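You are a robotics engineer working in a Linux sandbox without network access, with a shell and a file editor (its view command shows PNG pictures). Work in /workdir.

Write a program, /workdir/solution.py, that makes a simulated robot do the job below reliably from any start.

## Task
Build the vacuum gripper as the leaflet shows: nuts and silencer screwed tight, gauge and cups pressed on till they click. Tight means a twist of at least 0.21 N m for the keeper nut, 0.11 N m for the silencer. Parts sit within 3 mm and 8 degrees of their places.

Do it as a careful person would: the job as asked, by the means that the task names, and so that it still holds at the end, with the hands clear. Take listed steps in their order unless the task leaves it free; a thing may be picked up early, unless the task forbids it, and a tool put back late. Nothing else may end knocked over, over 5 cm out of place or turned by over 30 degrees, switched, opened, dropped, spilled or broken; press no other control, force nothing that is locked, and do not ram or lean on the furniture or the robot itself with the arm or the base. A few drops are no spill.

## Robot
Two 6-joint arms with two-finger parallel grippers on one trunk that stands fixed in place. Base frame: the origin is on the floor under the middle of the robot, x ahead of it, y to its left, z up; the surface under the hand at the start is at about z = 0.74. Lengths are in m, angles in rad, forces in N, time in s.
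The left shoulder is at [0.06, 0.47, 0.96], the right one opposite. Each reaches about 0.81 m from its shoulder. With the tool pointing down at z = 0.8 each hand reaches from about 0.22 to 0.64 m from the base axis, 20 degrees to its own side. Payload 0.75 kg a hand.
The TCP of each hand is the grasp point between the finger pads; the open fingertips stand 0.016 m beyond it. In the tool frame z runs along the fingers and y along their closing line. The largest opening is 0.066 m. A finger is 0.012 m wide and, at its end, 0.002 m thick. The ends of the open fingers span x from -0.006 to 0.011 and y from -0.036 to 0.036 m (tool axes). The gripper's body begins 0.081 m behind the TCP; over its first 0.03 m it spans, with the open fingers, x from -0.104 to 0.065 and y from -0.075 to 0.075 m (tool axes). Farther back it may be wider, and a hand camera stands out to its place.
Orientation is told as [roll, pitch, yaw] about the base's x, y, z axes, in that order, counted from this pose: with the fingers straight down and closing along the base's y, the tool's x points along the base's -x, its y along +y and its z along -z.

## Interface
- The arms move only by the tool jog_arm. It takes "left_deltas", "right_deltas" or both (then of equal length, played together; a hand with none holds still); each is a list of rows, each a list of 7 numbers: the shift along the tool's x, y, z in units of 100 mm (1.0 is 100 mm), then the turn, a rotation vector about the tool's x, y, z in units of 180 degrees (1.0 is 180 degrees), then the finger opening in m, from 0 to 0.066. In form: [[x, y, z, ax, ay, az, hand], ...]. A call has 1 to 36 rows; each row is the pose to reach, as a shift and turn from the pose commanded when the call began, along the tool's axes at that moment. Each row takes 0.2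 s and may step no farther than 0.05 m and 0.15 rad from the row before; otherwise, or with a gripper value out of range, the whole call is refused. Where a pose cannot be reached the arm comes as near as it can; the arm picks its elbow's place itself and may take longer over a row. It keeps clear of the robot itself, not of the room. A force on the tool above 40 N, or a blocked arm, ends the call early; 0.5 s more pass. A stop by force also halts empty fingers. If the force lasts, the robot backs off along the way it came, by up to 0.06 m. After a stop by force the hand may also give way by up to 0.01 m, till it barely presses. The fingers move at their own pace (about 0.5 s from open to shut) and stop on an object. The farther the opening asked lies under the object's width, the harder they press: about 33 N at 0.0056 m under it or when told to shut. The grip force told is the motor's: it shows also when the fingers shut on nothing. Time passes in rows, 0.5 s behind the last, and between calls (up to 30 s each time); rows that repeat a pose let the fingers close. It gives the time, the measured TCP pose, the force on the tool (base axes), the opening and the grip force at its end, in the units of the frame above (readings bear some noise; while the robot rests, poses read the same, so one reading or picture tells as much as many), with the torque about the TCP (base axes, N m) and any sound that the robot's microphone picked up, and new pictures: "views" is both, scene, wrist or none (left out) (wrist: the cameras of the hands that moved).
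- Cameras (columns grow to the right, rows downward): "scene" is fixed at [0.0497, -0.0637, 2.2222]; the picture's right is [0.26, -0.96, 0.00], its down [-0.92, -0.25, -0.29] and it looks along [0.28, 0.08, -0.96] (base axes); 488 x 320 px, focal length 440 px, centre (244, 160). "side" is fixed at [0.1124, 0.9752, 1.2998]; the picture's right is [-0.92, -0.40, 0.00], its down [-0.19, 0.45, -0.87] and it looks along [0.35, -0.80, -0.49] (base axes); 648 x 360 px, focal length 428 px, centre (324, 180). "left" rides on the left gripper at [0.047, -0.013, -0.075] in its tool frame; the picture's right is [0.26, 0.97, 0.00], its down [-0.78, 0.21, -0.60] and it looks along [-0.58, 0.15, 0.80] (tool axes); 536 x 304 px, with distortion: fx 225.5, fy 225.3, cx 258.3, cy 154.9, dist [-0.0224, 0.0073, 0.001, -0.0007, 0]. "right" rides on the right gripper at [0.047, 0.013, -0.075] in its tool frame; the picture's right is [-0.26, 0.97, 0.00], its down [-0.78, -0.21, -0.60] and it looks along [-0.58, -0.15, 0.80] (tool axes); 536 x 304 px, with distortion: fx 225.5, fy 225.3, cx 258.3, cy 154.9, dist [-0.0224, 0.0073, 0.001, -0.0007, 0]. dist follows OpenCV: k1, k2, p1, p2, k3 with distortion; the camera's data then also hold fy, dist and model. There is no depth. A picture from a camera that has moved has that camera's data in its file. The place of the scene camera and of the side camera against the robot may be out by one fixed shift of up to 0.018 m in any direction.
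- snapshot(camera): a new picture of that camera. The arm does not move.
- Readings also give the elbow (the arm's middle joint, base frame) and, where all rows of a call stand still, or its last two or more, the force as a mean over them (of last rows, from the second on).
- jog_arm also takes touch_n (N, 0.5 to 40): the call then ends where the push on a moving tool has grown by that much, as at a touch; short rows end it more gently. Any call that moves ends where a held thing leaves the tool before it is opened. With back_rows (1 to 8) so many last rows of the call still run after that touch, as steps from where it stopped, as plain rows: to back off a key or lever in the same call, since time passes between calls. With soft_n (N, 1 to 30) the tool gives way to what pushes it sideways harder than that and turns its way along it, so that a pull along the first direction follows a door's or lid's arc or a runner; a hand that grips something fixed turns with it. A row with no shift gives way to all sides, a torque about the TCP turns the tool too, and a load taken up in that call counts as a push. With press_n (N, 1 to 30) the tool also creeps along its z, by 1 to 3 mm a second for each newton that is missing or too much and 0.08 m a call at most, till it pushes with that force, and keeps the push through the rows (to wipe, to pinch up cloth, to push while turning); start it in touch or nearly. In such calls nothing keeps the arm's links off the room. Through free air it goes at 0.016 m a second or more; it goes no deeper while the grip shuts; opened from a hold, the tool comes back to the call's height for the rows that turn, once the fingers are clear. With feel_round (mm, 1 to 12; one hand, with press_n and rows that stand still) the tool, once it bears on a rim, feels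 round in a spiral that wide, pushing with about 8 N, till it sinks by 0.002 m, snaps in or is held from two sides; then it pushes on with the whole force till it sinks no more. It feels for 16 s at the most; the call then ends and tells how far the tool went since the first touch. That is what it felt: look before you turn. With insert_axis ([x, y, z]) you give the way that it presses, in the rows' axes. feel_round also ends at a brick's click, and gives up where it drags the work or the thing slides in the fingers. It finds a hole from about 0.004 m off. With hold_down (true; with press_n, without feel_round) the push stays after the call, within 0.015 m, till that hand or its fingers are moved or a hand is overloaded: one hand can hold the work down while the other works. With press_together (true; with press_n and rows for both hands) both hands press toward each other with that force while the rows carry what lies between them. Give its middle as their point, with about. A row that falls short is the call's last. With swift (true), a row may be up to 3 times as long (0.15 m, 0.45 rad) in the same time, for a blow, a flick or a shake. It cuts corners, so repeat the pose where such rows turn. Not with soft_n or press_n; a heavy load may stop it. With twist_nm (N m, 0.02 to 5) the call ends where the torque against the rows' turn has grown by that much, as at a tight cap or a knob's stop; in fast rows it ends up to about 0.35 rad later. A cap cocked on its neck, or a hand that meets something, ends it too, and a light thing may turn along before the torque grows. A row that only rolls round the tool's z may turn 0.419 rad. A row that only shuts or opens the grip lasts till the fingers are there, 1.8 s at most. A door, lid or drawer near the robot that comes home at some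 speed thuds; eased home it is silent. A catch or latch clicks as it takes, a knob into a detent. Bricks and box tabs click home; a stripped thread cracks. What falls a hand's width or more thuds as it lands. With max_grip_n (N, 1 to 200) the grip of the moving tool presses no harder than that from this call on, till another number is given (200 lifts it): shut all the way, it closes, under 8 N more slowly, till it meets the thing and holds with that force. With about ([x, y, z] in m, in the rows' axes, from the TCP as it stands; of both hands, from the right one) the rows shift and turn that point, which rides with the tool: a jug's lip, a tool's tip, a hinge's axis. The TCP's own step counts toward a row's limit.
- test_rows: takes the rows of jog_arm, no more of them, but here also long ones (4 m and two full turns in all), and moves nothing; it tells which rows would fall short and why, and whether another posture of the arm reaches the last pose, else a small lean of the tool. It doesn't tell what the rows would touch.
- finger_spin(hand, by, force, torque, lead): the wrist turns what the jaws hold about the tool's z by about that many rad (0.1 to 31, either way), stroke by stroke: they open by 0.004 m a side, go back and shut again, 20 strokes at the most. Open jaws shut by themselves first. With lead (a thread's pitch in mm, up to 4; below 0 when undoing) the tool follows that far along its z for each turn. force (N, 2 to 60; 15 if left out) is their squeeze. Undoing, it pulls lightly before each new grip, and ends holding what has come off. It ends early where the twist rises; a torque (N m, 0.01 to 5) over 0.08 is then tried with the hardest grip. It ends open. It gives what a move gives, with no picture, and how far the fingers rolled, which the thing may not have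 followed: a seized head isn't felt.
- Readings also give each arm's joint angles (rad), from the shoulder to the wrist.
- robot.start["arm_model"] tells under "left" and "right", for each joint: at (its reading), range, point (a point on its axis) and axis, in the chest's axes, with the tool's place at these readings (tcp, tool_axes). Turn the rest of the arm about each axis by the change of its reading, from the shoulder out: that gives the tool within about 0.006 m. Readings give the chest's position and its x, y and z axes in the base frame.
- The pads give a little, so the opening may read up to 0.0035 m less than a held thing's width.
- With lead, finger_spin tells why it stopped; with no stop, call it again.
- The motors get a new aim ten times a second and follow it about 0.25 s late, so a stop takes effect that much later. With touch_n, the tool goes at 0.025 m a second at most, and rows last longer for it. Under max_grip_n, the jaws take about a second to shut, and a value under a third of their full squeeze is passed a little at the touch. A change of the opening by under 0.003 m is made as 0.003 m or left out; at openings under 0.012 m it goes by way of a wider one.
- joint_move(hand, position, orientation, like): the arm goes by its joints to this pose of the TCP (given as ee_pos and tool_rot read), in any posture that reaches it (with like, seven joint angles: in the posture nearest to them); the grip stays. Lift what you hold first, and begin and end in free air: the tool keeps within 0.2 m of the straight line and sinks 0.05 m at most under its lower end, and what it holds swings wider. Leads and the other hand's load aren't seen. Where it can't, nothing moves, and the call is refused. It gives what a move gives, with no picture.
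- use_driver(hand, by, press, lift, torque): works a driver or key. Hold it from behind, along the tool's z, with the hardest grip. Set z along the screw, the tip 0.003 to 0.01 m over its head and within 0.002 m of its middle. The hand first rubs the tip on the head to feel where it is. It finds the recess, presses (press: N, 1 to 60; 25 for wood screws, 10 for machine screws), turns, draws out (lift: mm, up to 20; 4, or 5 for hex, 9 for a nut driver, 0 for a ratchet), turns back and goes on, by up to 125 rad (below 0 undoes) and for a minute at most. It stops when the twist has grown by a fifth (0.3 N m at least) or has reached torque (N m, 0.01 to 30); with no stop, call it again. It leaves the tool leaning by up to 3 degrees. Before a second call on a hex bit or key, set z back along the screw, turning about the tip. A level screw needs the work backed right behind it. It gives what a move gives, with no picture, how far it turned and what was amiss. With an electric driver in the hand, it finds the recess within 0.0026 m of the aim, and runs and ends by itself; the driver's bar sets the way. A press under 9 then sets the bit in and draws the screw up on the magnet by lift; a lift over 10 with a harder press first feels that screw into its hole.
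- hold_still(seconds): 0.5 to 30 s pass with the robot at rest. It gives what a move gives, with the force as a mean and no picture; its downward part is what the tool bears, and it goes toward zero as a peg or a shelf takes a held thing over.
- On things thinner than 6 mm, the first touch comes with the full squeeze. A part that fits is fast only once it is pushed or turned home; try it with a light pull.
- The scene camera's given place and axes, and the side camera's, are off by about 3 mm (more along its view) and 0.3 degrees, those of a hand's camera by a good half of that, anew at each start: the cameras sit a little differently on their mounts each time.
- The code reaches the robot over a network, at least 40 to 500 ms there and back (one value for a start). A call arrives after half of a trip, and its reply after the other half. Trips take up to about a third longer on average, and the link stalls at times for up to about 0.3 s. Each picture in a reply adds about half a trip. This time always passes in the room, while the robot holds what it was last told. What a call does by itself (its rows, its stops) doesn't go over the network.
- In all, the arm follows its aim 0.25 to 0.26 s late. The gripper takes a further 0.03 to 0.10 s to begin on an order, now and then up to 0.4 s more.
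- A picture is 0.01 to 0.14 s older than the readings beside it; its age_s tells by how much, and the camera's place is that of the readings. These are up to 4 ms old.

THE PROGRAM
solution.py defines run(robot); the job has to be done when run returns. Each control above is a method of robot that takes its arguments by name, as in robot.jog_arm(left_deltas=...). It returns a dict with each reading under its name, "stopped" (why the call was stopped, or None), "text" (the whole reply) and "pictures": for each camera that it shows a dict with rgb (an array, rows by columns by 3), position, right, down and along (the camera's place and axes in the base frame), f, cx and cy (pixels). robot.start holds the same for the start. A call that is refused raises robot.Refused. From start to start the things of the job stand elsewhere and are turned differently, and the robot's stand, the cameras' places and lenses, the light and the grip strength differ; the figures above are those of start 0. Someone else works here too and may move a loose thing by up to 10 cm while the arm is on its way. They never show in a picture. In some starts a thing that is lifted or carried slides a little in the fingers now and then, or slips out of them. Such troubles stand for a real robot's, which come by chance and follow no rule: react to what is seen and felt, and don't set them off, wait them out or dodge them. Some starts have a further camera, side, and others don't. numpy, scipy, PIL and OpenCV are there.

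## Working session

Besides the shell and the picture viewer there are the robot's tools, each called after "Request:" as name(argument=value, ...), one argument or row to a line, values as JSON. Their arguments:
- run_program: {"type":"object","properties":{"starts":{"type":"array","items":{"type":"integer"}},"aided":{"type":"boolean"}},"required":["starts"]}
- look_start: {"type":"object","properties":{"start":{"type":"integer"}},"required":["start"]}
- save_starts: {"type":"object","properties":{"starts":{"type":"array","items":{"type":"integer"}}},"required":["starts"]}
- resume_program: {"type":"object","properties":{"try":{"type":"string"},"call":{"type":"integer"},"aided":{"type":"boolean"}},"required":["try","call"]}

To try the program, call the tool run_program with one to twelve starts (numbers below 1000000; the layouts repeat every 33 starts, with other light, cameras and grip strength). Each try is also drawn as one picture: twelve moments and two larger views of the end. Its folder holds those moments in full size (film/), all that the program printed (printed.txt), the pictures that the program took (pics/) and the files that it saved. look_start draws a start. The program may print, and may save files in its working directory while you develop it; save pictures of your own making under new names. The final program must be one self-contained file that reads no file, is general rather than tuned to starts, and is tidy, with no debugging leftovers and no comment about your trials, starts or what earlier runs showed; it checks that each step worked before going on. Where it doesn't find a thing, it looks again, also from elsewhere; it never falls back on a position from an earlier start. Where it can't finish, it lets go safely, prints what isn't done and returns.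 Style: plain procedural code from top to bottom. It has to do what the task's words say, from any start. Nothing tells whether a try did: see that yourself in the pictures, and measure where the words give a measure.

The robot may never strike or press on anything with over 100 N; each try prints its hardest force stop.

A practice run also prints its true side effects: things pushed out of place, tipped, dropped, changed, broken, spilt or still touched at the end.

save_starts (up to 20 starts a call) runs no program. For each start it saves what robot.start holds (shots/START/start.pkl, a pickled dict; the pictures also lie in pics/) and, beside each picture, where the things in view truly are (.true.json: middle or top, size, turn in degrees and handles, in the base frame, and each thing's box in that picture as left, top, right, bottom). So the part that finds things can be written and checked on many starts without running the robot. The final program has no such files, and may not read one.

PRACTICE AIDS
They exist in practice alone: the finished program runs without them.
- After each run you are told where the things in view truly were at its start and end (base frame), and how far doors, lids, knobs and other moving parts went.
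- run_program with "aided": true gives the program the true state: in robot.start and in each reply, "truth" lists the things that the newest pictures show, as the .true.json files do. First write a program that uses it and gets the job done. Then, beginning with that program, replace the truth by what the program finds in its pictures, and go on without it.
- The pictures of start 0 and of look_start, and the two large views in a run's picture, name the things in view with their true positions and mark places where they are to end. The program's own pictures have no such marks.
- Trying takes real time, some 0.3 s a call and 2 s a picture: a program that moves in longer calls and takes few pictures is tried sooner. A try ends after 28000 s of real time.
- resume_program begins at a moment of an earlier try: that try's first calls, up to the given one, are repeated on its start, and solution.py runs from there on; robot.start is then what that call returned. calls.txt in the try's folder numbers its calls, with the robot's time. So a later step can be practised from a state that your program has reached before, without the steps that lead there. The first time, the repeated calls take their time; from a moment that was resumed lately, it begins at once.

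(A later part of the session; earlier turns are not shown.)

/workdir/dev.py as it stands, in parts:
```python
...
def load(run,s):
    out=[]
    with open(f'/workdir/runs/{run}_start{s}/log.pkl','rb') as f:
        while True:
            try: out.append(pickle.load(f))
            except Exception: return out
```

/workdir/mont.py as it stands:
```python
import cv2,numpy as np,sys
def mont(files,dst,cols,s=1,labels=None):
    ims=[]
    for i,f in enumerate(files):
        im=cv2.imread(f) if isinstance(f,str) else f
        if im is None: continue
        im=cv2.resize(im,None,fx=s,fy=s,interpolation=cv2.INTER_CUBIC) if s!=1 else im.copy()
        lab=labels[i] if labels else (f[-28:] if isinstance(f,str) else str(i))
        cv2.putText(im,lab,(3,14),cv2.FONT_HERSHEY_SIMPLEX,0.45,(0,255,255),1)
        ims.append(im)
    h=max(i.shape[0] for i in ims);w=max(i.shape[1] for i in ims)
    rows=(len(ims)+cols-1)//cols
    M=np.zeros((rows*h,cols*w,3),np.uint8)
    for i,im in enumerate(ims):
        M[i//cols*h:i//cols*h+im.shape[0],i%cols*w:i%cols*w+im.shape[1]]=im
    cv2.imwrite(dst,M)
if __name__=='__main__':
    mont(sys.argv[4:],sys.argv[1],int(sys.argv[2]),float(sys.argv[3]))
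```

```bash
cd /workdir && ls runs/033_start507/pics/*_scene.png | sed 's/.*\///' | sort -n | tr '\n' ' '; echo; for n in $(ls runs/033_start507/pics/*_scene.png | sed 's/.*\///; s/_.*//' | sort -n | head -30); do n=$((10#$n)); sed -n "${n}p" runs/033_start507/calls.txt; done | tr '\n' ';'; cat runs/033_start507/pics/001_scene.json 2>/dev/null | head -c 600; ls runs/033_start507/pics | sort -n | head -20 | tr '\n' ' '
```

```text
000_scene.png 004_scene.png 030_scene.png 121_scene.png 358_scene.png 458_scene.png 478_scene.png 608_scene.png 654_scene.png 800_scene.png 899_scene.png 996_scene.png 1085_scene.png 1099_scene.png 1206_scene.png 1302_scene.png 1385_scene.png 1560_scene.png 1589_scene.png 1658_scene.png 1755_scene.png 1912_scene.png 2050_scene.png 2059_scene.png 2205_scene.png 
4 18.2 s jog_arm;30 84.6 s snapshot;121 188.2 s snapshot;358 469.8 s jog_arm;458 661.2 s snapshot;478 682.0 s jog_arm;608 870.8 s snapshot;654 925.9 s jog_arm;800 1118.1 s jog_arm;899 1245.5 s jog_arm;996 1381.2 s snapshot;1085 1507.8 s snapshot;1099 1523.0 s jog_arm;1206 1660.9 s jog_arm;1302 1786.2 s jog_arm;1385 1935.4 s snapshot;1560 2360.3 s jog_arm;1589 2458.1 s jog_arm;1658 2557.7 s jog_arm;1755 2740.9 s jog_arm;1912 3020.8 s jog_arm;2050 3267.1 s jog_arm;2059 3276.1 s jog_arm;2205 3518.9 s jog_arm;000_left.json 000_left.png 000_right.json 000_right.png 000_scene.json 000_scene.png 000_side.json 000_side.png 004_scene.json 004_scene.png 007_left.json 007_left.png 009_left.json 009_left.png 012_left.json 012_left.png 014_left.json 014_left.png 019_right.json 019_right.png sed: -e expression #1, char 2: invalid usage of line address 0
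```

View /workdir/runs/033_start507/film.png

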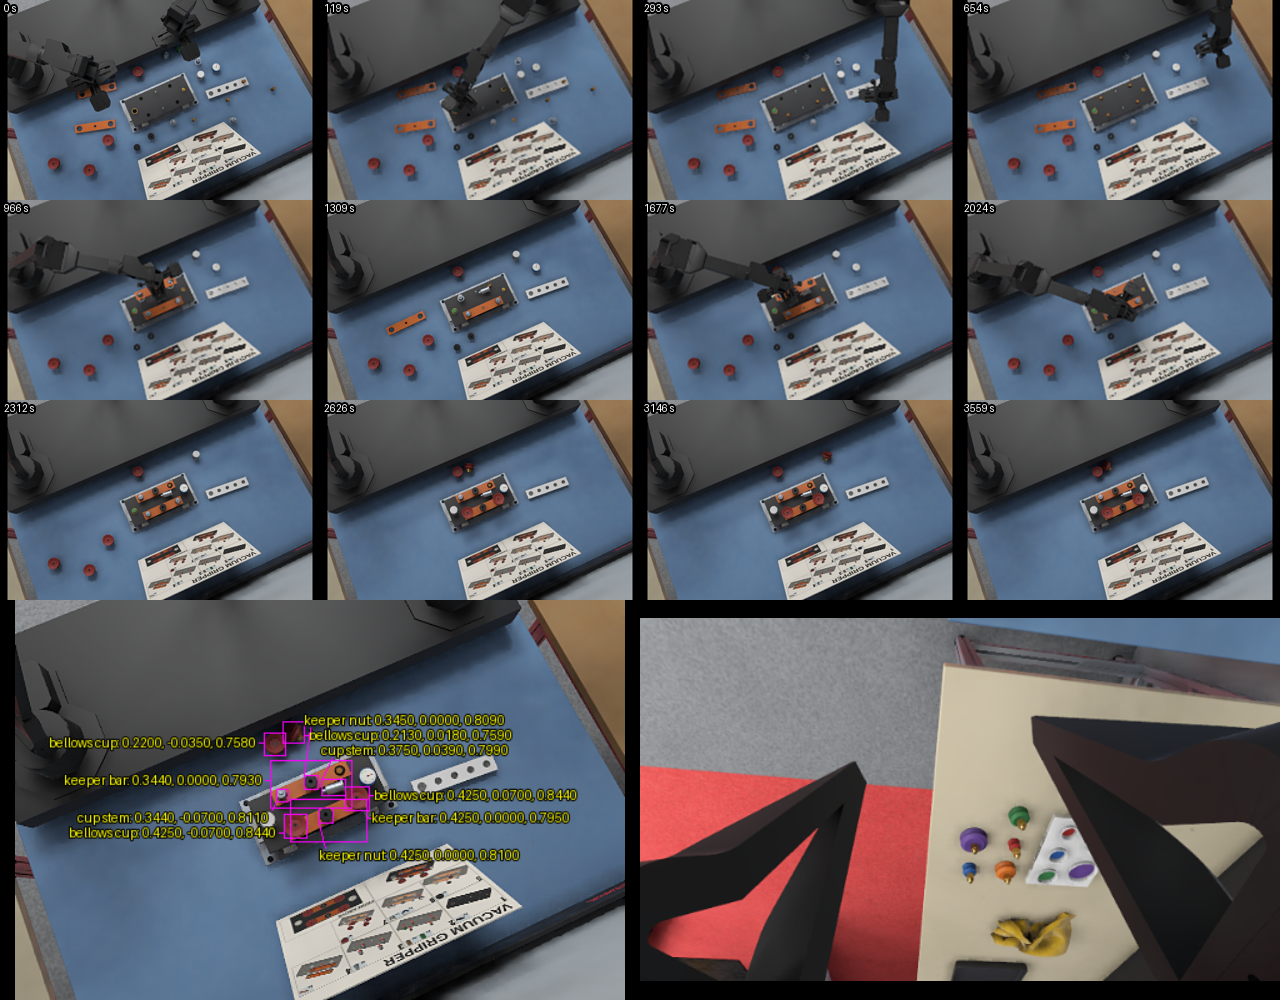

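```bash
cd /workdir && python - <<'E'
import cv2,glob,numpy as np,json
from mont import mont
ims=[];labs=[]
for n in (121,358,458,478,608,654,800,899,996,1085,1099,1206):
    f=f'runs/033_start507/pics/{n:03d}_scene.png';im=cv2.imread(f);j=json.load(open(f[:-3]+'json'))
    d=np.array([0.34,0.08,0.76])-j['position'];z=d@j['along'];u=int(j['cx']+j['f']*(d@j['right'])/z);v=int(j['cy']+j['f']*(d@j['down'])/z)
    ims.append(im[max(0,v-55):v+55,max(0,u-70):u+70]);labs.append(str(n))
print(j.keys())
mont(ims,'/tmp/m.png',4,2.7,labs)
E
sed -n 340,480p runs/033_start507/calls.txt | awk '{printf "%s:%s:%s ",$1,$2,substr($4,1,1)}'; ls runs/033_start507/pics | grep png | sort -n | awk -F_ '$1>330 && $1<660' | sed 's/.png//' | tr '\n' ' '
```

```text
dict_keys(['position', 'right', 'down', 'along', 'f', 'cx', 'cy', 'age_s'])
340:446.3:j 341:447.5:j 342:449.4:j 343:449.4:s 344:451.6:j 345:452.9:j 346:454.8:j 347:454.9:s 348:457.0:j 349:458.2:j 350:460.1:j 351:460.2:s 352:461.8:j 353:463.0:j 354:464.7:j 355:464.8:s 356:466.7:j 357:467.9:j 358:469.8:j 359:469.9:s 360:472.3:j 361:473.6:j 362:475.4:j 363:475.5:s 364:477.4:j 365:478.6:j 366:480.4:j 367:480.5:s 368:482.0:j 369:483.2:j 370:484.8:j 371:484.9:s 372:487.2:j 373:488.4:j 374:490.3:j 375:490.4:s 376:492.0:j 377:493.2:j 378:494.9:j 379:495.0:s 380:497.1:j 381:498.3:j 382:500.1:j 383:500.2:s 384:502.2:j 385:503.4:j 386:505.3:j 387:505.4:s 388:507.6:j 389:508.8:j 390:510.7:j 391:510.8:s 392:512.8:j 393:514.0:j 394:515.9:j 395:516.0:s 396:517.8:j 397:519.0:j 398:520.8:j 399:520.9:s 400:523.2:j 401:524.5:j 402:526.3:j 403:526.4:s 404:528.6:j 405:529.8:j 406:531.7:j 407:531.8:s 408:534.0:j 409:535.2:j 410:537.0:j 411:537.1:s 412:538.6:j 413:540.0:j 414:541.0:j 415:542.2:j 416:542.3:s 417:544.1:j 418:547.3:j 419:547.4:s 420:554.1:j 421:554.2:s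 422:558.6:j 423:558.7:s 424:566.0:j 425:573.8:j 426:574.6:j 427:574.7:s 428:579.7:j 429:579.8:s 430:589.9:j 431:597.1:j 432:597.2:s 433:604.5:j 434:604.6:s 435:606.5:j 436:613.9:j 437:614.0:s 438:620.4:j 439:620.4:s 440:624.4:j 441:624.5:s 442:630.6:j 443:630.7:s 444:635.6:j 445:635.7:s 446:641.5:j 447:641.6:s 448:646.2:j 449:646.3:s 450:654.1:j 451:654.2:s 452:656.4:j 453:656.5:s 454:658.3:j 455:658.4:s 456:659.9:j 457:661.1:j 458:661.2:s 459:665.4:j 460:665.5:s 461:667.5:j 462:667.6:s 463:669.2:j 464:669.3:s 465:670.8:j 466:670.9:s 467:672.4:j 468:672.5:s 469:673.9:j 470:674.0:s 471:676.0:j 472:677.1:j 473:678.0:j 474:678.8:j 475:679.6:j 476:680.4:j 477:681.2:j 478:682.0:j 479:682.8:j 480:683.6:j 336_left 355_left 358_scene 360_left 362_left 364_left 366_left 369_left 374_left 378_left 382_left 386_left 391_left 395_left 399_left 403_left 407_left 412_left 416_left 420_left 424_left 428_left 433_left 437_left 441_left 445_left 449_left 455_left 458_scene 460_left 462_left 466_right 469_right 472_left 474_left 478_scene 480_left 482_left 484_left 486_left 488_left 490_left 493_left 495_left 497_left 500_left 502_left 504_left 506_left 508_left 510_left 512_left 526_left 529_left 531_left 533_left 535_left 538_left 540_left 542_left 544_left 551_left 553_left 556_left 558_left 560_left 563_left 565_left 570_left 572_left 574_left 576_left 578_left 580_left 582_left 585_left 588_left 590_left 592_left 594_left 596_left 598_left 605_left 608_scene 610_left 612_left 614_left 616_left 618_left 621_left 623_left 625_left 627_left 630_left 632_left 634_left 636_left 638_left 640_left 642_left 651_left 654_scene 656_right 658_right 
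```

View /tmp/m.png

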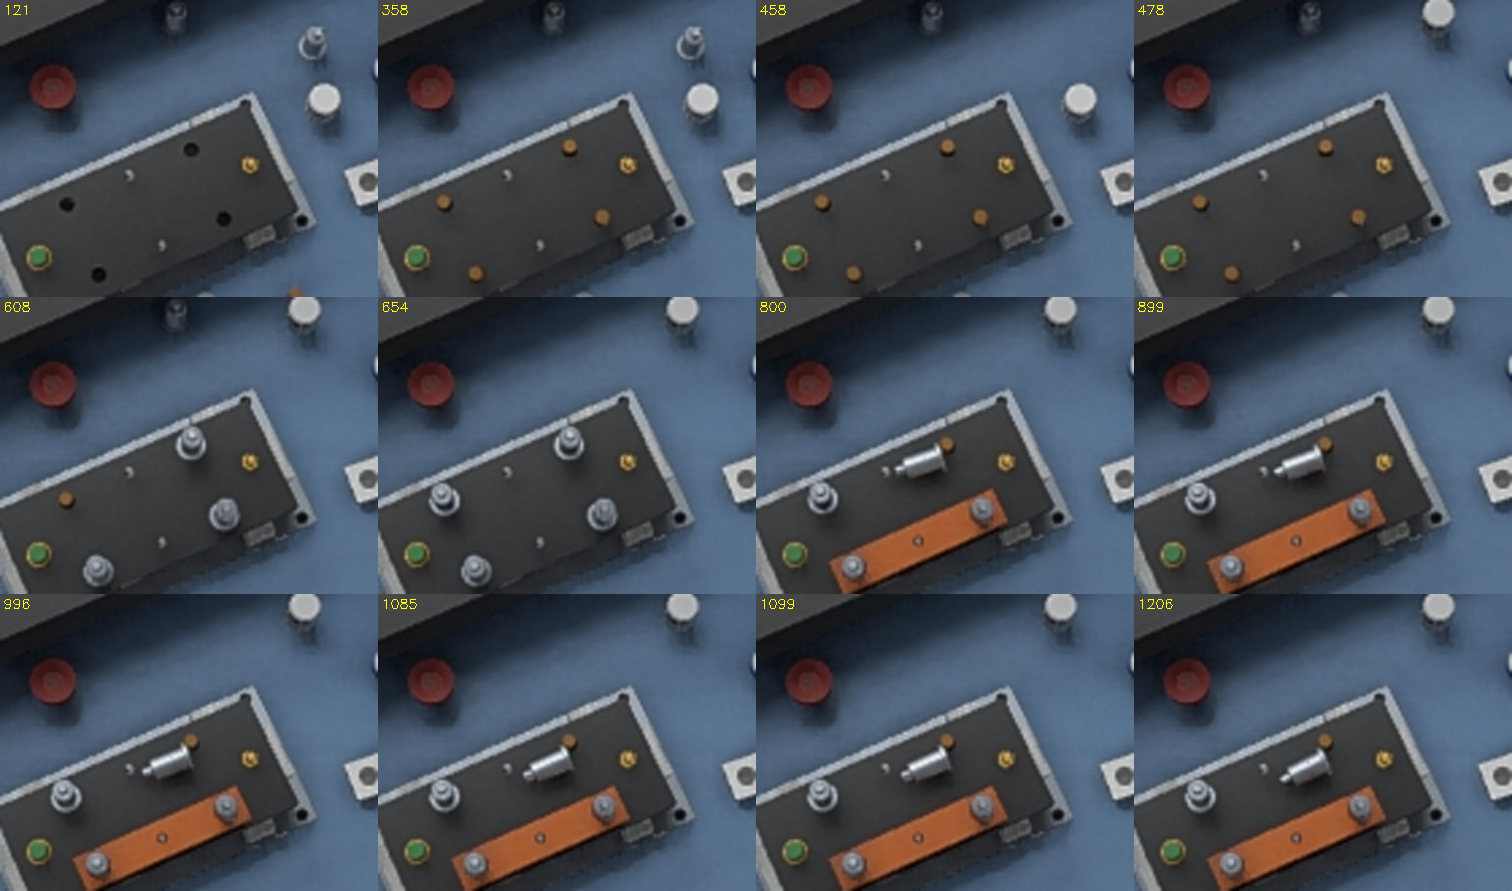

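```bash
cd /workdir && ls runs/033_start507/pics | grep png | sort -n | awk -F_ '$1>=654 && $1<=800' | sed 's/.png//' | tr '\n' ' '; python - <<'E'
import cv2,glob,numpy as np,json,re
from mont import mont
F=sorted(glob.glob('runs/033_start507/pics/*_right.png')+glob.glob('runs/033_start507/pics/*_left.png'),key=lambda f:int(re.search(r'/(\d+)_[a-z]+\.png',f)[1]))
F=[f for f in F if 700<int(re.search(r'/(\d+)_[a-z]+\.png',f)[1])<800]
print(len(F))
F=F[-30:][::2]
mont(F,'/tmp/m.png',3,0.95,[f.split('/')[-1] for f in F])
E
```

```text
654_scene 656_right 658_right 660_right 662_right 665_right 667_right 669_right 671_right 673_right 675_right 677_right 679_right 681_right 702_right 704_right 706_right 708_right 713_right 715_right 717_right 719_right 722_right 725_right 727_right 729_right 731_right 733_right 743_right 745_right 747_right 749_right 751_right 753_right 755_right 757_right 770_right 773_right 775_right 777_right 791_right 797_right 800_scene 28
```

View /tmp/m.png

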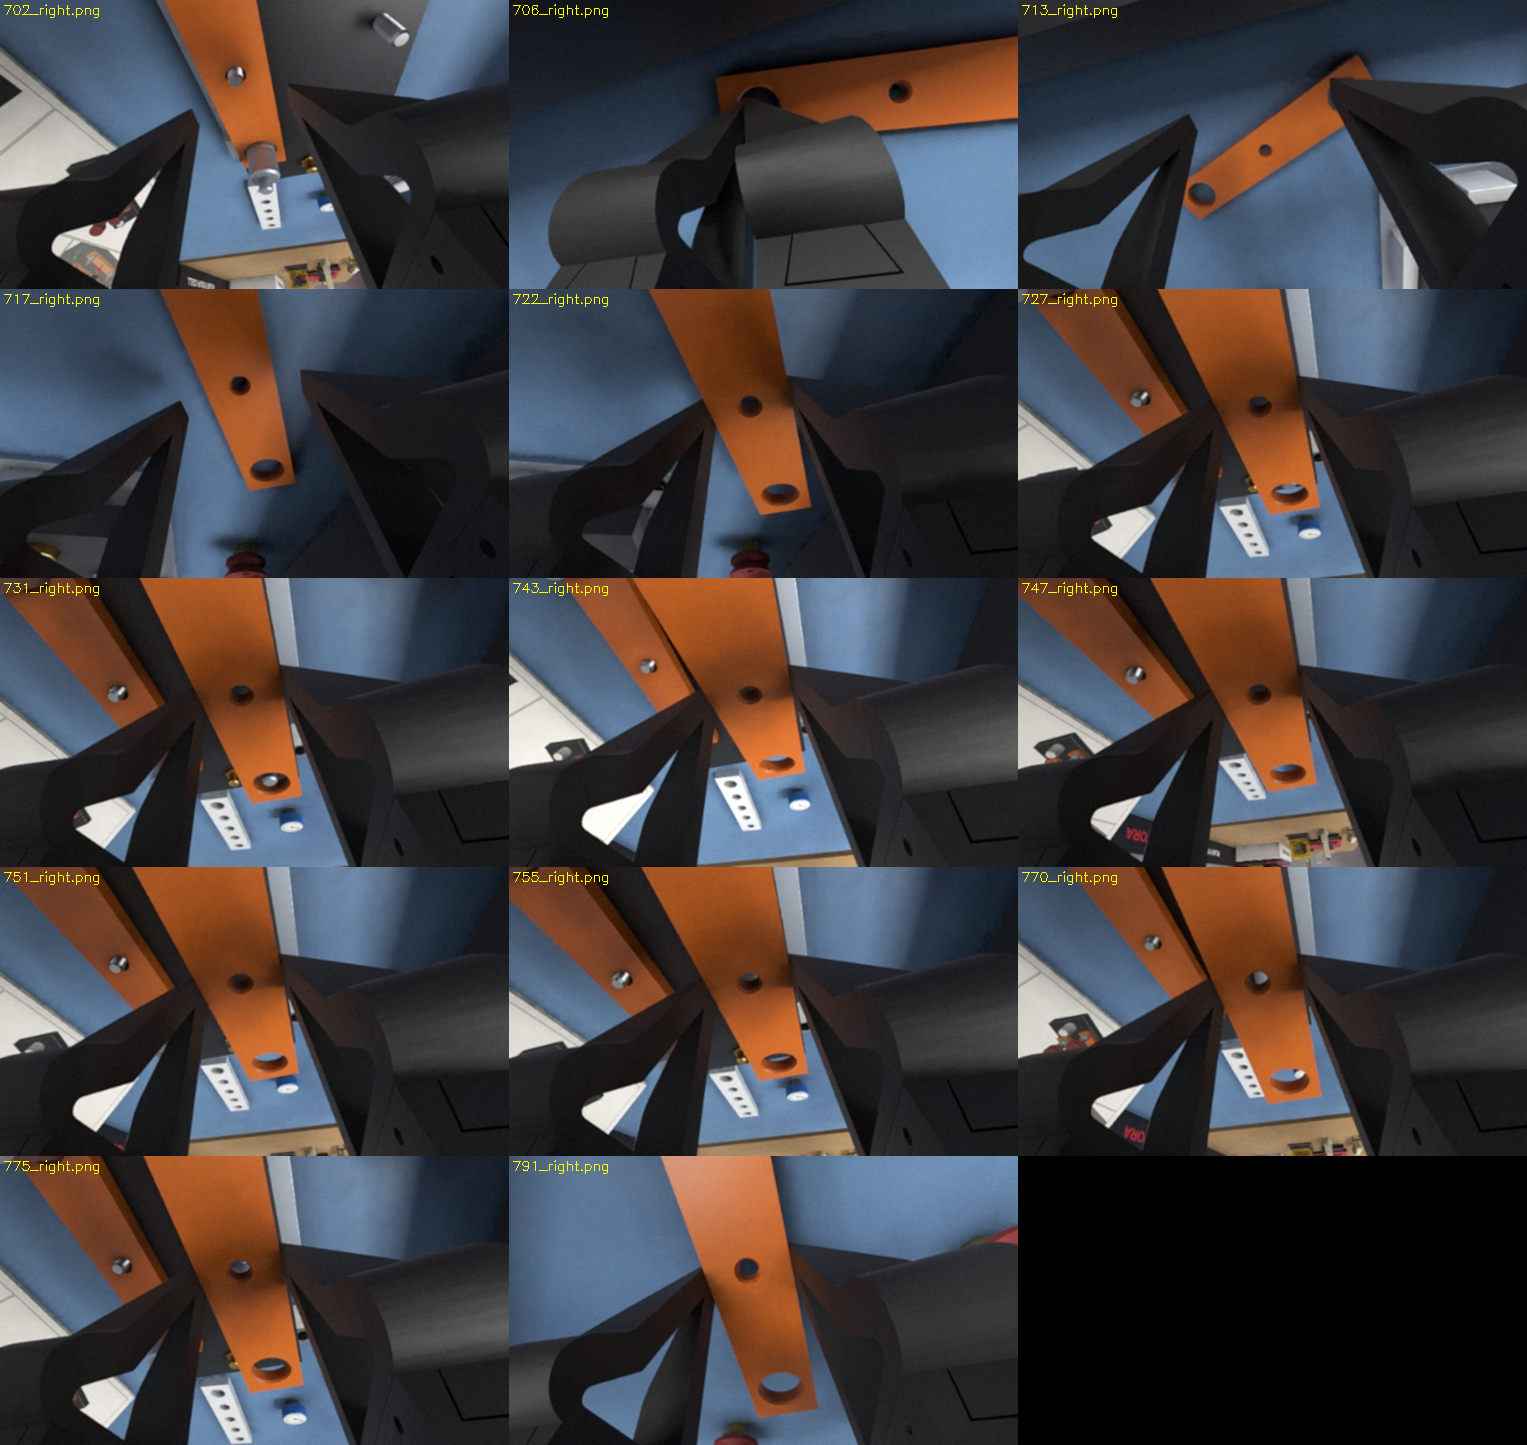

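```bash
cd /workdir && python - <<'E'
import cv2,glob,numpy as np,json,re
from mont import mont
N=[360,362,364,366,369,374,378,382,412,449,455,460]
F=[f'runs/033_start507/pics/{n}_left.png' for n in N]
mont(F,'/tmp/m.png',3,0.95,[f.split('/')[-1] for f in F])
for f in F:
    j=json.load(open(f[:-3]+'json'));print(f[-12:],np.round(j['position'],3),np.round(j['along'],2))
E
sed -n 300,345p runs/033_start507/calls.txt | awk '{printf "%s:%s:%s ",$1,$2,substr($4,1,1)}'
```

```text
360_left.png [0.337 0.147 0.942] [ 0.46 -0.25 -0.85]
362_left.png [0.246 0.274 0.891] [ 0.52 -0.33 -0.79]
364_left.png [0.247 0.267 0.866] [ 0.51 -0.32 -0.8 ]
366_left.png [0.246 0.269 0.848] [ 0.51 -0.33 -0.79]
369_left.png [0.246 0.27  0.849] [ 0.51 -0.32 -0.8 ]
374_left.png [0.297 0.434 0.873] [ 0.6   0.06 -0.8 ]
378_left.png [0.302 0.433 0.874] [ 0.57  0.07 -0.82]
382_left.png [0.304 0.437 0.875] [ 0.57  0.06 -0.82]
412_left.png [0.304 0.436 0.873] [ 0.57  0.07 -0.82]
449_left.png [0.303 0.435 0.875] [ 0.58  0.06 -0.81]
455_left.png [0.307 0.433 0.893] [ 0.55  0.07 -0.83]
460_left.png [0.221 0.221 0.941] [ 0.44 -0.31 -0.85]
300:385.0:j 301:386.0:j 302:387.2:j 303:387.4:s 304:389.2:j 305:390.9:j 306:391.6:j 307:392.5:j 308:393.3:j 309:394.1:j 310:394.9:j 311:395.7:j 312:396.5:j 313:397.3:j 314:398.2:j 315:400.8:j 316:401.6:j 317:402.4:j 318:403.6:j 319:404.7:j 320:405.7:j 321:405.8:s 322:407.8:j 323:415.0:j 324:415.1:s 325:422.8:j 326:422.9:s 327:431.2:j 328:431.3:s 329:433.6:j 330:433.7:s 331:435.5:j 332:435.6:s 333:437.3:j 334:437.4:s 335:439.0:j 336:440.2:j 337:441.4:j 338:444.3:j 339:444.4:s 340:446.3:j 341:447.5:j 342:449.4:j 343:449.4:s 344:451.6:j 345:452.9:j 
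```

View /tmp/m.png

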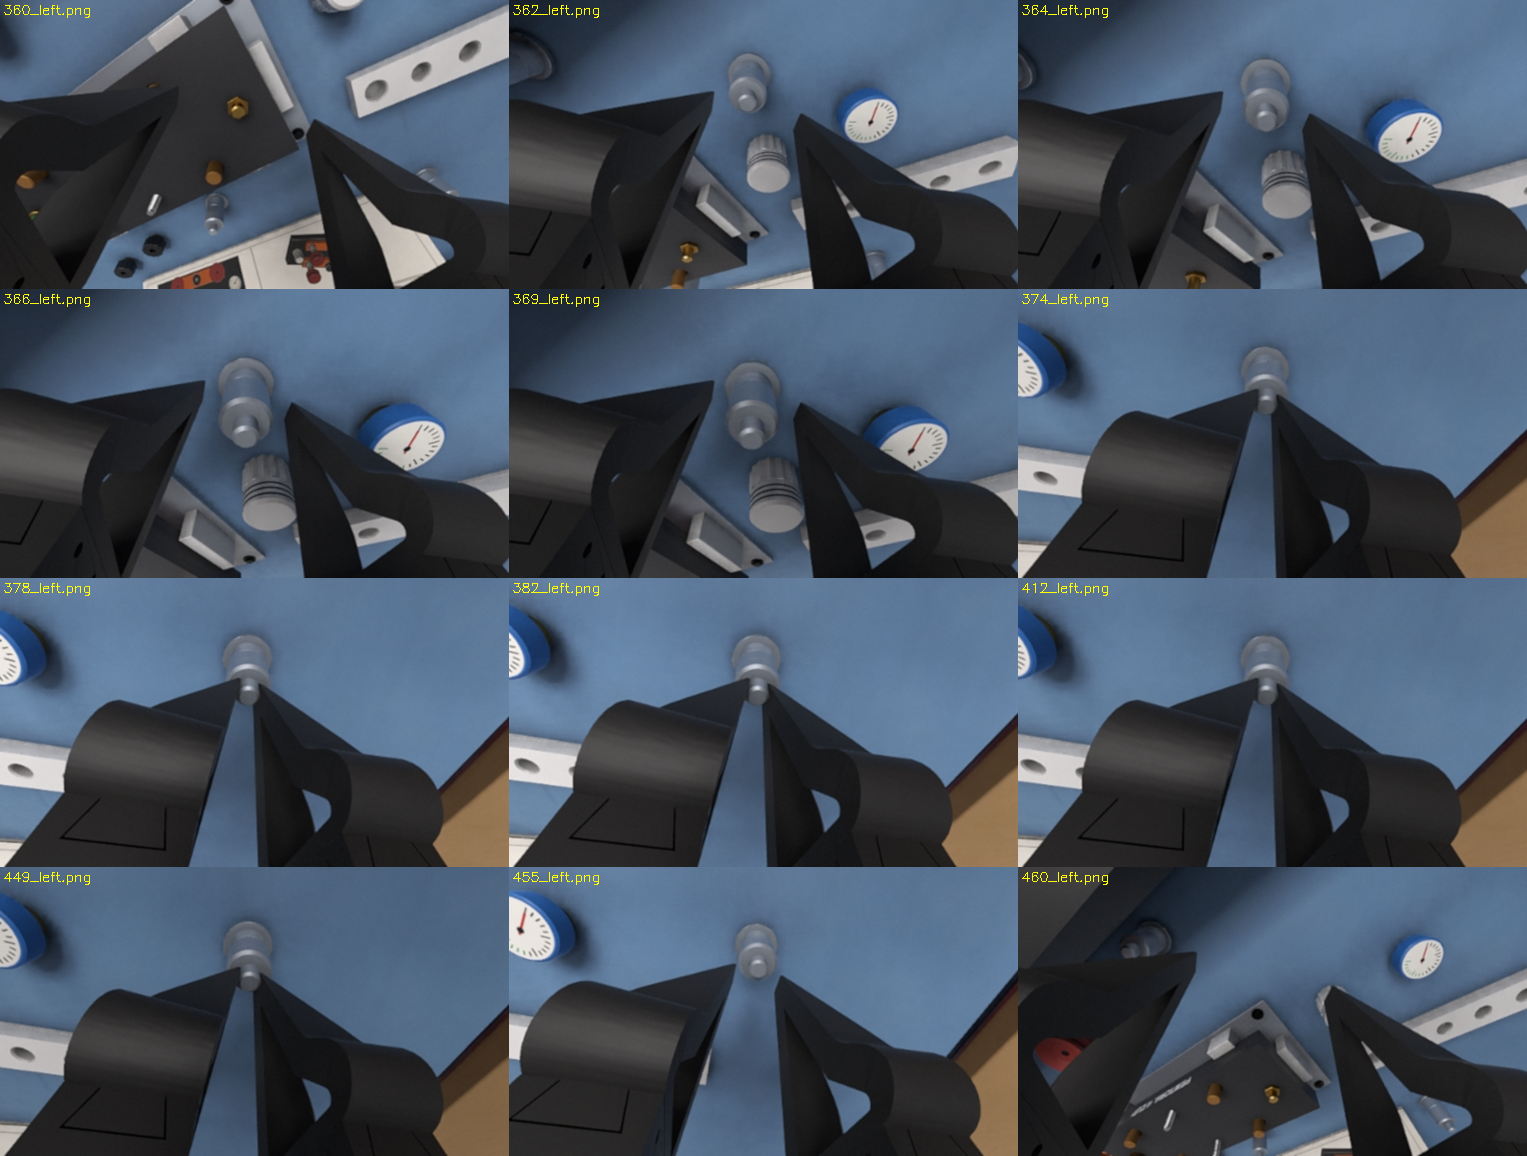

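```bash
cd /workdir && cat worlds.py; cat src/e_calibrate.py; sed -n 1,58p src/b_shapes.py
```

```text
"""cache of surveyed worlds, one a layout"""
from sv import *
import pickle
def table():
    out={}
    for run in('028','027','026','025','023','022','021','020'):
        for s in starts(run): out.setdefault(s%33,(run,s))
    return out
def get(l):
    W=pickle.load(open('/workdir/worlds.pkl','rb'))[l];world.clear();world.update(W);world['built']=list(PLATE)
    for p in world['parts']: p['kind']=KINDS[p['kind']];p.setdefault('hint',None);p.setdefault('dropped',False)
    world['felt wrong']=[];world['doubt']=np.diag(DOUBT**2)
def stage(name):
    """build all steps before this kind"""
    for n,places in STEPS:
        if n==name: break
        for xy,p in zip(places,loose_parts(KINDS[n])): p.update(T=world['plate']@at_mm(*xy,KINDS[n]['seat']),built=True)
if __name__=='__main__':
    out={}
    for l,(run,s) in sorted(table().items()):
        v,P,tr=survey_of(run,s);W={k:world[k] for k in('arms','plate','table','furniture','covers','empty','handled','leeway')}
        W['covers']=[(a,list(b)) for a,b in W['covers']];W['parts']=[dict(p,kind=p['kind']['name']) for p in world['parts']];out[l]=pickle.loads(pickle.dumps(W))
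        print(l,run,s,mm(P[:2,3],0),'lost',[p['kind'] for p in W['parts'] if p['T'] is None],'leaflet',mm(world['furniture'][1][:2],0),round(world['furniture'][1][5]*1000),'table',mm(world['table'].min(0),0),mm(world['table'].max(0),0),flush=True)
    pickle.dump(out,open('worlds.pkl','wb'))
# ------------------------------- the hands' cameras, and the arms' true places

ARM_DOUBT = np.array([0.02, 0.01, 0.015, 0.055, 0.022, 0.02] + [0.0017] * 3 + [0.0035] * 3)
DOUBT = np.concatenate([[0.012, 0.012, 0.001, 0.005], ARM_DOUBT, ARM_DOUBT])


def spread_about(centre, pivot, shift, angle):
    """Six ways in which a body at centre may be off: by shifts, and by turns about pivot."""
    spread = np.diag([shift] * 3 + [angle] * 3).astype(float)
    spread[:3, 3:] = np.cross(np.eye(3) * angle, centre - pivot).T
    return spread


def spread_in(R, shifts, turns):
    """Ways in which a body may be off along and about the axes R."""
    spread = np.zeros((6, 6))
    spread[:3, :3], spread[3:, 3:] = R * shifts, R * turns
    return spread[:, np.concatenate([shifts, turns]) > 0]


def square_root(covariance):
    values, vectors = np.linalg.eigh(covariance)
    return vectors * np.sqrt(np.maximum(values, 1e-14))


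def look(arm):
    """A picture of the hand's camera with the fingers masked, and the camera's true pose."""
    view = take_picture(arm["name"])
    for side in (-1, 1):
        for points in (BLADE, KNUCKLE):
            mask_hull(view, apply(inverse(arm["mount"]), (points + [0, arm["opening"] / 2, 0]) * [1, side, 1]), 3)
    view.update(T=hand_pose(arm) @ arm["mount"], q=arm["q"].copy(), arm=arm)
    return view


def expectation(arm, q, body):
    """A body's pose in the hand's camera, and how it moves with the arm's twelve errors."""
    tool, axes, points = chain(arm, q + arm["offsets"])
    camera = tool @ arm["mount"]
    back, centre = camera[:3, :3].T, body[:3, 3]
    shifts = np.vstack([np.cross(axes, centre - points), tool[:3, :3].T, np.cross(tool[:3, :3].T, centre - camera[:3, 3])])
    turns = np.vstack([axes, np.zeros((3, 3)), tool[:3, :3].T])
    J = np.zeros((6, len(DOUBT)))
    J[:, arm["slot"]] = -np.vstack([back @ shifts.T, back @ turns.T])
    return inverse(camera) @ body, J, back


def plate_expectation(arm, q):
    T, J, back = expectation(arm, q, world["plate"])
    J[:3, :3], J[3:, 3] = back, back[:, 2]
    return T, J, spread_about(T[:3, 3], np.zeros(3), 0.0004, 0.0016)


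def calibrate():
    """Solves for the plate's place, the joints' offsets and the cameras' mounts from all sightings of the plate."""
    for _ in range(3):
        H, g = np.diag(DOUBT ** -2.0), -world["errors"] / DOUBT ** 2
        for arm, q, found in world["sightings"]:
            T, J, noise = plate_expectation(arm, q)
            miss = np.concatenate([found["T"][:3, 3] - T[:3, 3], turn_vector(found["T"][:3, :3] @ T[:3, :3].T)])
            W = found["information"] @ np.linalg.inv(np.eye(6) + noise @ noise.T @ found["information"])
            if found.setdefault("rounds", 0) > 1:
                W = W / (1 + miss @ W @ miss / 20)
            found["rounds"] += 1
            H, g = H + J.T @ W @ J, g + J.T @ W @ miss
        world["errors"] = errors = world["errors"] + np.linalg.solve(H, g)
        world["plate"] = shifted(world["plate guess"] @ pose(np.zeros(3), about_z(errors[3])), errors[:3])
        for arm in world["arms"]:
            own = errors[arm["slot"]]
            arm["offsets"], arm["mount"] = own[:6], nudged(arm["given mount"], own[6:], arm["given mount"][:3, 3])
    world["doubt"] = np.linalg.inv(H)


def fit_plate(view, others=(), tries=2):
    """Fits the plate with what is built on it to a hand's picture; None where it is not seen."""
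    T, J, noise = plate_expectation(view["arm"], view["q"])
    spread = square_root(2 * J @ world["doubt"] @ J.T + 2 * noise @ noise.T)
    found = fit(view, world["built"], T, spread, others, tries)
    seen = found and found["match"] > 0.5 and found["count"] > 20 and found["surprise"] < 25
    if not seen and view["arm"].get("learnt"):
        say("  plate", fs(found))  # dev
        more = spread_in(view["T"][:3, :3].T, [0.004, 0.004, 0.002], [0.01, 0.01, 0.025])
        found = fit(view, world["built"], T, square_root(spread @ spread.T + more @ more.T), others, 4)
        seen = found and found["match"] > 0.55 and found["count"] > 40
    return found if seen else None


def sight_plate(view, others=(), tries=2):
    """Fits the plate to a hand's picture, learns from it, and sets the camera's pose by it."""
    found = fit_plate(view, others, tries)
    if found:
        world["sightings"].append((view["arm"], view["q"], found))
        calibrate()
        view["T"] = world["plate"] @ inverse(found["T"])
    return found
# ------------------------------------------------- shapes of the parts, in mm

def turned_shape(profile, marks=(), contrast=0):
    """A round body from its (height, radius) profile. Its outline shows as edges, and so do the circles marks,
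    given as (height, radius, contrast); contrast is 1 where it is brighter outside, -1 where darker, 0 for either."""
    corners = np.array(profile, float).reshape(-1, 2) / 1000
    marks = {(z / 1000, r / 1000): sign for z, r, sign in marks}
    shape = {"square": False, "slices": np.zeros((0, 3)), "lines": [], "rings": [], "walls": []}
    if len(corners):
        z, r = corners.T
        heights = np.unique(np.concatenate([z, np.arange(z[0], z[-1], 0.001)]))
        radii = np.maximum(np.interp(heights - 1e-7, z, r), np.interp(heights + 1e-7, z, r))
        shape["slices"] = np.column_stack([heights, radii, radii])
        sides = np.diff(np.vstack([(z[0], 0), corners, (z[-1], 0)]), axis=0)
        normals = unit(sides * [1, -1])
        for corner, below, above in zip(map(tuple, corners), normals, normals[1:]):
            if corner in marks or below[0] * above[1] > below[1] * above[0]:
                shape["rings"].append((*corner, marks.get(corner, contrast), below, above, corner in marks))
                marks.pop(corner, None)
        shape["walls"] = [(*a, *b, contrast) for a, b in zip(corners, corners[1:]) if b[0] - a[0] > 0.0035]
    shape["rings"] += [(*corner, sign, (0, 1), (0, 1), True) for corner, sign in marks.items()]
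    return shape


def box_shape(half_x, half_y, low, high, contrast=None):
    """A box whose top outline shows as edges, unless contrast is None."""
    x, y, z = half_x / 1000, half_y / 1000, high / 1000
    heights = np.linspace(low, high, 6) / 1000
    lines = [((s * x, -y, z), (s * x, y, z), (s, 0, 0), contrast) for s in (-1, 1)]
    lines += [((-x, s * y, z), (x, s * y, z), (0, s, 0), contrast) for s in (-1, 1)]
    return {"square": True, "slices": np.array([(h, x, y) for h in heights]), "rings": [], "walls": [],
            "lines": [] if contrast is None else lines}


def at_mm(x, y, z=0.0):
    return pose(np.array([x, y, z]) / 1000)


BLADE = np.array([(8, 0, 18), (-3, 0, 18), (8, 3, 18), (-3, 3, 18), (23, 2, -40), (24, 20, -40),
                  (-18, 0, -40), (-25, 0, -75), (24, 2, -66), (24, 30, -60), (-25, 30, -75)]) / 1000
KNUCKLE = np.array([(x, y, z) for y in (4, 42) for x, z in ((25, -47), (31, -52), (34, -60), (31, -70), (0, -75), (10, -50))]) / 1000

PLATE_TOP = 0.787
PORT = turned_shape([], [(0, 7.9, 1)])
STUD = turned_shape([(0, 4), (20, 4), (21, 3)], [(0, 4, -1), (21, 3, 0)], -1)
RING = turned_shape([(0, 12.5), (5.5, 12.5)], [(5.5, 12.5, -1), (5.5, 9.6, 1)])
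NIPPLE = turned_shape([(9.5, 4.9), (12.5, 4.9)], [(12.5, 4.9, -1)], -1)
PORTS = [(x, y) for x in (40, -40) for y in (70, -70)]
STUDS = [(40, 0), (-40, 0)]
PLATE = ([(box_shape(61.8, 144.9, -30, 0, 0), np.eye(4)), (RING, at_mm(0, -118)), (NIPPLE, at_mm(0, 118))]
         + [(STUD, at_mm(x, y)) for x, y in STUDS] + [(PORT, at_mm(x, y)) for x, y in PORTS])
HOLE = np.array([0.0, 0.07, 0.0])
BAR = ([(box_shape(18, 90, 0, 10, 0), np.eye(4)), (turned_shape([], [(10, 4.65, 0)]), np.eye(4))]
       + [(turned_shape([], [(10, 12.3, 0)]), at_mm(0, y)) for y in (70, -70)])

# Each material's colours against the table's, as logarithms (red over green, blue over green, brightness), and their spreads.
MATERIALS = {
    "table": [(0, 0, -0.15, 0.03, 0.03, 0.35)],
```

```bash
cd /workdir && sed -n 95,210p src/c_edges.py; grep -c "NOT IN" runs/0[12]*/notes.txt | grep -v ":0"; cat runs/0{29,30,31,32,33}*/printed.txt | sed 's/the [a-z]* arm/the arm/' | sort | uniq -c | sort -rn
```

```text
    normals *= np.where(((pixels(view, points + 1e-4 * rows[:, 6:9]) - uv) * normals).sum(1) < 0, -1, 1)[:, None]
    return points, normals, rows[:, 9]


def edge_strength(slope, level, contrast):
    """From 0 to 1: how clearly a colour slope is an edge (contrast 1: brighter outside, -1: darker, 0: either)."""
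    size = np.where(contrast == 0, np.sqrt((slope ** 2).mean(-1)), np.maximum(0, contrast * slope.mean(-1)))
    size = (size / (1.0 + 0.018 * level)) ** 2
    return size / (1 + size)


def edge_maps(view):
    """Edge strengths for 12 directions of the normal, first for either contrast and then for brighter outside."""
    if "maps" not in view:
        smooth = cv2.GaussianBlur(view["rgb"], (0, 0), 0.9)
        dx, dy = cv2.Sobel(smooth, -1, 1, 0, scale=0.125), cv2.Sobel(smooth, -1, 0, 1, scale=0.125)
        floor = (1.5 + 0.027 * smooth.mean(2)) ** 2 + (dx * dx + dy * dy).mean(2)
        xx, xy, yy = (dx * dx).mean(2) / floor, (dx * dy).mean(2) / floor, (dy * dy).mean(2) / floor
        either, signed = [], []
        for k in range(12):
            c, s = math.cos(k * math.pi / 6), math.sin(k * math.pi / 6)
            either.append((c * c * xx + 2 * c * s * xy + s * s * yy) ** 2 * view["free"] if k < 6 else either[k - 6])
            signed.append(either[k] * (c * dx.mean(2) + s * dy.mean(2) > 0))
        view["maps"] = {0: np.array(either + signed, np.float32)}
    return view["maps"]


def blurred_maps(view, blur):
    maps = edge_maps(view)
    if blur not in maps:
        kernel = np.ones((blur + 1 | 1, blur + 1 | 1), np.uint8)
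        maps[blur] = np.array([cv2.GaussianBlur(cv2.dilate(m, kernel), (0, 0), blur / 2) for m in maps[0]])
    return maps[blur]


def pixel_jacobian(view, points, centre, spread):
    """How each point moves in the picture with each column of spread, a shift and a turn about centre."""
    motion = spread[None, :3] + np.cross(spread[3:].T[None], (points - centre)[:, None]).transpose(0, 2, 1)
    scale = np.array([view["K"][0, 0], view["K"][1, 1]])[None, :, None] / points[:, 2, None, None]
    return scale * (motion[:, :2] - (points[:, :2] / points[:, 2:])[:, :, None] * motion[:, 2:])


def rough_fits(view, model, T, spread, others, count):
    """Up to count likely offsets of the model from T, in units of spread's columns, by drawing ever closer lots."""
    points, normals, contrast = visible_edges(view, model, T, others)
    if len(points) < 8:
        return []
    rng = np.random.default_rng(1)
    pick = rng.permutation(len(points))[:160]
    points, normals, contrast = points[pick], normals[pick], contrast[pick]
    way = np.rint(np.arctan2(normals[:, 1], normals[:, 0]) * 6 / math.pi + 6 * (contrast < 0)).astype(int) % 12
    layer = way + 12 * (contrast != 0)
    J = pixel_jacobian(view, points, T[:3, 3], spread)
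    across = np.einsum("ni,nik->nk", normals, J)
    stiffness = across.T @ across / len(points)
    h, w = view["free"].shape
    lots = rng.normal(size=(2500, spread.shape[1])) * 1.3
    for blur in (4, 2, 0):
        twists = lots @ spread.T
        turned = np.einsum("mij,nj->mni", Rotation.from_rotvec(twists[:, 3:]).as_matrix(), points - T[:3, 3])
        uv = np.rint(pixels(view, turned + T[:3, 3] + twists[:, None, :3]))
        seen = blurred_maps(view, blur)[layer, uv[..., 1].clip(0, h - 1).astype(int), uv[..., 0].clip(0, w - 1).astype(int)]
        order = np.argsort(0.004 * (lots ** 2).sum(1) - seen.mean(1))
        best = []
        for lot in lots[order[:400]]:
            if len(best) < (12 if blur else count) and all((lot - b) @ stiffness @ (lot - b) > 3 + blur for b in best):
                best.append(lot)
        root = np.linalg.cholesky(np.linalg.inv(stiffness * len(lot) / (0.8 * blur + 0.1) ** 2 + 2 * np.eye(len(lot))))
        lots = np.repeat(best, 150, 0) + rng.normal(size=(150 * len(best), len(lot))) @ root.T
    return best


def nearest_edges(view, uv, normals, contrast, reach):
    """For each point the distance along its normal to the likeliest edge, and that edge's strength."""
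    steps = np.arange(-reach - 2, reach + 2.01, 0.5)
    line = uv[:, None] + steps[None, :, None] * normals[:, None]
    along = (normals[:, ::-1] * [1, -1])[:, None]
    profile = sum(sample(view["rgb"], line + k * along) for k in (-1.0, 0.0, 1.0)) / 3
    slope = (2 * (profile[:, 3:-1] - profile[:, 1:-3]) + profile[:, 4:] - profile[:, :-4]) / 4
    steps = steps[2:-2]
    size = np.where(contrast[:, None] == 0, np.sqrt((slope ** 2).mean(2)), contrast[:, None] * slope.mean(2))
    strength = edge_strength(slope, profile[:, 2:-2].mean(2), contrast[:, None])
    peak = np.zeros(size.shape, bool)
    peak[:, 1:-1] = (size[:, 1:-1] >= size[:, :-2]) & (size[:, 1:-1] > size[:, 2:])
    k = np.argmax(peak * strength * np.exp(-0.5 * (steps / (0.7 * reach)) ** 2), 1).clip(1, len(steps) - 2)
    i = np.arange(len(uv))
    a, b, c = size[i, k - 1], size[i, k], size[i, k + 1]
    return steps[k] + 0.25 * ((a - c) / np.minimum(a - 2 * b + c, -1e-6)).clip(-1, 1), strength[i, k] * peak[i, k]


def fine_fit(view, model, T, spread, others, lot):
    """The model's pose that best joins the picture's edges with the expectation T, with measures of the fit."""
    for reach, slack in ((4, 2.0), (3, 1.2), (2, 0.7), (2, 0.5), (2, 0.5)):
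        B = nudged(T, spread @ lot, T[:3, 3])
        points, normals, contrast = visible_edges(view, model, B, others)
        if len(points) < 8:
            return None
        offset, strength = nearest_edges(view, pixels(view, points), normals, contrast, reach)
        full = np.einsum("ni,nik->nk", normals, pixel_jacobian(view, points, B[:3, 3], np.eye(6)))
        J, step = full @ spread, np.zeros(len(lot))
        for _ in range(3):
            miss = offset - J @ step
            weight = strength ** 2 / (1 + (miss / (1.5 * slack)) ** 2) ** 2 / (2 * slack) ** 2
            H = (J.T * weight) @ J + np.eye(len(lot))
            step = np.linalg.solve(H, J.T @ (weight * offset) - lot)
        lot = lot + step
    met = strength * np.exp(-0.5 * (miss / 0.7) ** 2)
    return {"T": nudged(T, spread @ lot, T[:3, 3]), "match": met.mean(), "count": met.sum(), "surprise": lot @ lot,
            "information": (full.T * weight) @ full}


def fit(view, model, T, spread, others=(), tries=3):
    """The best fit of the model near its expected pose T in the camera's frame, or None."""
    lots = [np.zeros(spread.shape[1])] + (rough_fits(view, model, T, spread, others, tries) if tries else [])
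    fits = [f for f in (fine_fit(view, model, T, spread, others, lot) for lot in lots) if f]
    return max(fits, key=lambda f: f["count"] * f["match"] ** 0.5 - 0.3 * f["surprise"], default=None)
runs/023_start130/notes.txt:1
runs/025_start132/notes.txt:1
runs/025_start150/notes.txt:1
runs/025_start158/notes.txt:1
runs/026_start171/notes.txt:1
runs/026_start172/notes.txt:1
runs/026_start174/notes.txt:1
runs/026_start177/notes.txt:1
runs/027_start178/notes.txt:1
runs/027_start181/notes.txt:1
runs/027_start186/notes.txt:1
runs/027_start187/notes.txt:2
runs/027_start199/notes.txt:1
runs/027_start202/notes.txt:1
runs/027_start207/notes.txt:6
runs/028_start214/notes.txt:1
     49 Trying again: the plate is not seen.
     30 The vacuum gripper is built.
     19 Trying again: the stem is not as it was seen.
     19 Trying again: the arm met something.
     10 Trying again: no stem is found that can be taken.
      9 Trying again: the fingers did not close on the gauge.
      6 Trying again: the bar does not go into its place.
      6 Trying again: no cartridge is found that can be taken.
      5 Trying again: the nut is not as it was seen.
      5 Trying again: the cup is not as it was seen.
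      5 Trying again: no cup is found that can be taken.
      4 Trying again: the stem slipped.
      3 gauge skew ['rescue'] [] own 1.0 True
      3 cup tip ['rescue'] [0, 0, 0, 0] own 1.0 True
      2 stem skew ['rescue', 'right'] [0, 0, 0, 0] own 1.0 True
      2 stem skew ['rescue', 'right', 'right'] [0, 0, 0, 0]
      2 silencer skew ['rescue', 'right'] [] own 1.0 True
      2 silencer not toppled
      2 nut tip [] [0]
      2 nut skew [] [0]
      2 nut skew ['rescue', 'right', 'right'] [0] own 1.0 True
      2 gauge skew [] []
      2 gauge not toppled
      2 filter skew ['rescue', 'right'] [0, 0, 0, 180] own 1.0 True
      2 cup tip ['rescue', 'the cup slipped', 'right', 'right'] [0, 0, 0, 0] own 1.0 True
      2 Trying again: the filter is not as it was seen.
      2 Trying again: the cup slipped.
      2 Trying again: the bar slipped.
      2 Trying again: no nut is found that can be taken.
      1 stem tip ['rescue', 'right'] [0, 0, 0, 0] own 1.0 True
      1 stem skew [] [0, 97, 0, 0]
      1 stem skew ['rescue', 'the cup is not as it was', 'right'] [0, 0, 0, 97]
      1 stem skew ['rescue', 'right', 'right'] [0, 0, 0, 0] own 1.0 True
      1 silencer tip [] []
      1 silencer tip ['rescue', 'right'] [] own 1.0 True
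      1 silencer skew [] []
      1 silencer skew [] [92]
      1 nut tip [] [90]
      1 nut tip ['rescue', 'right'] [0]
      1 nut tip ['rescue', 'right', 'the nut is not as it was', 'right'] [0] own 1.0 True
      1 nut tip ['rescue', 'right', 'right'] [0, 0] own 1.0 True
      1 nut tip ['rescue', 'right', 'right', 'right'] [0] own 1.0 True
      1 nut skew ['rescue', 'the nut is not as it was'] [0] own 0.0 True
      1 nut skew ['rescue', 'right'] [0] own 1.0 True
      1 nut skew ['rescue', 'right'] [0, 0]
      1 nut skew ['rescue', 'right', 'right'] [0, 0] own 1.0 True
      1 nut not toppled
      1 gauge skew ['rescue'] []
      1 filter tip [] [0, 90, 0, 0]
      1 filter tip ['rescue', 'right'] [0, 0, 0, 0] own 1.0 True
      1 filter skew [] [90, 0, 0, 0]
      1 filter skew [] [0, 90]
      1 filter skew ['rescue', 'right'] [180, 0, 0, 0] own 1.0 True
      1 filter skew ['rescue', 'right', 'right'] [0, 0, 0, 90]
      1 cup tip [] [53, 0, 0, 0]
      1 cup tip [] [0, 0, 56, 56]
      1 cup tip [] [0, 0, 56, 0]
      1 cup tip ['rescue', 'right'] [0, 0, 56, 53]
      1 cup skew [] [56, 0, 0, 0]
      1 cup skew [] [53, 56, 0, 0]
      1 cup skew [] [0, 0, 0, 56]
      1 cup skew [] [0, 0, 0, 0] own 1.0 True
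      1 cup skew ['rescue', 'right'] [0, 0, 0, 0] own 1.0 True
      1 cup skew ['rescue', 'right', 'right'] [0, 0, 0, 0] own 1.0 True
      1 cup not toppled
      1 Trying again: the nut is held up over its place.
      1 Trying again: the gauge has moved.
      1 Trying again: the filter has moved.
      1 Trying again: the bar is not as it was seen.
      1 Not fitted: stem, bar, bar, nut, nut, gauge, silencer, cup, cup, cup, cup.
      1 Not fitted: silencer, cup, cup, cup, cup.
      1 Not fitted: cup.
      1 Not fitted: cup, cup.
      1 Not fitted: cup, cup, cup.
      1 Not fitted: cartridge, filter, filter, filter, filter, stem, stem, stem, stem, bar, bar, nut, nut, gauge, silencer, cup, cup, cup, cup.
```

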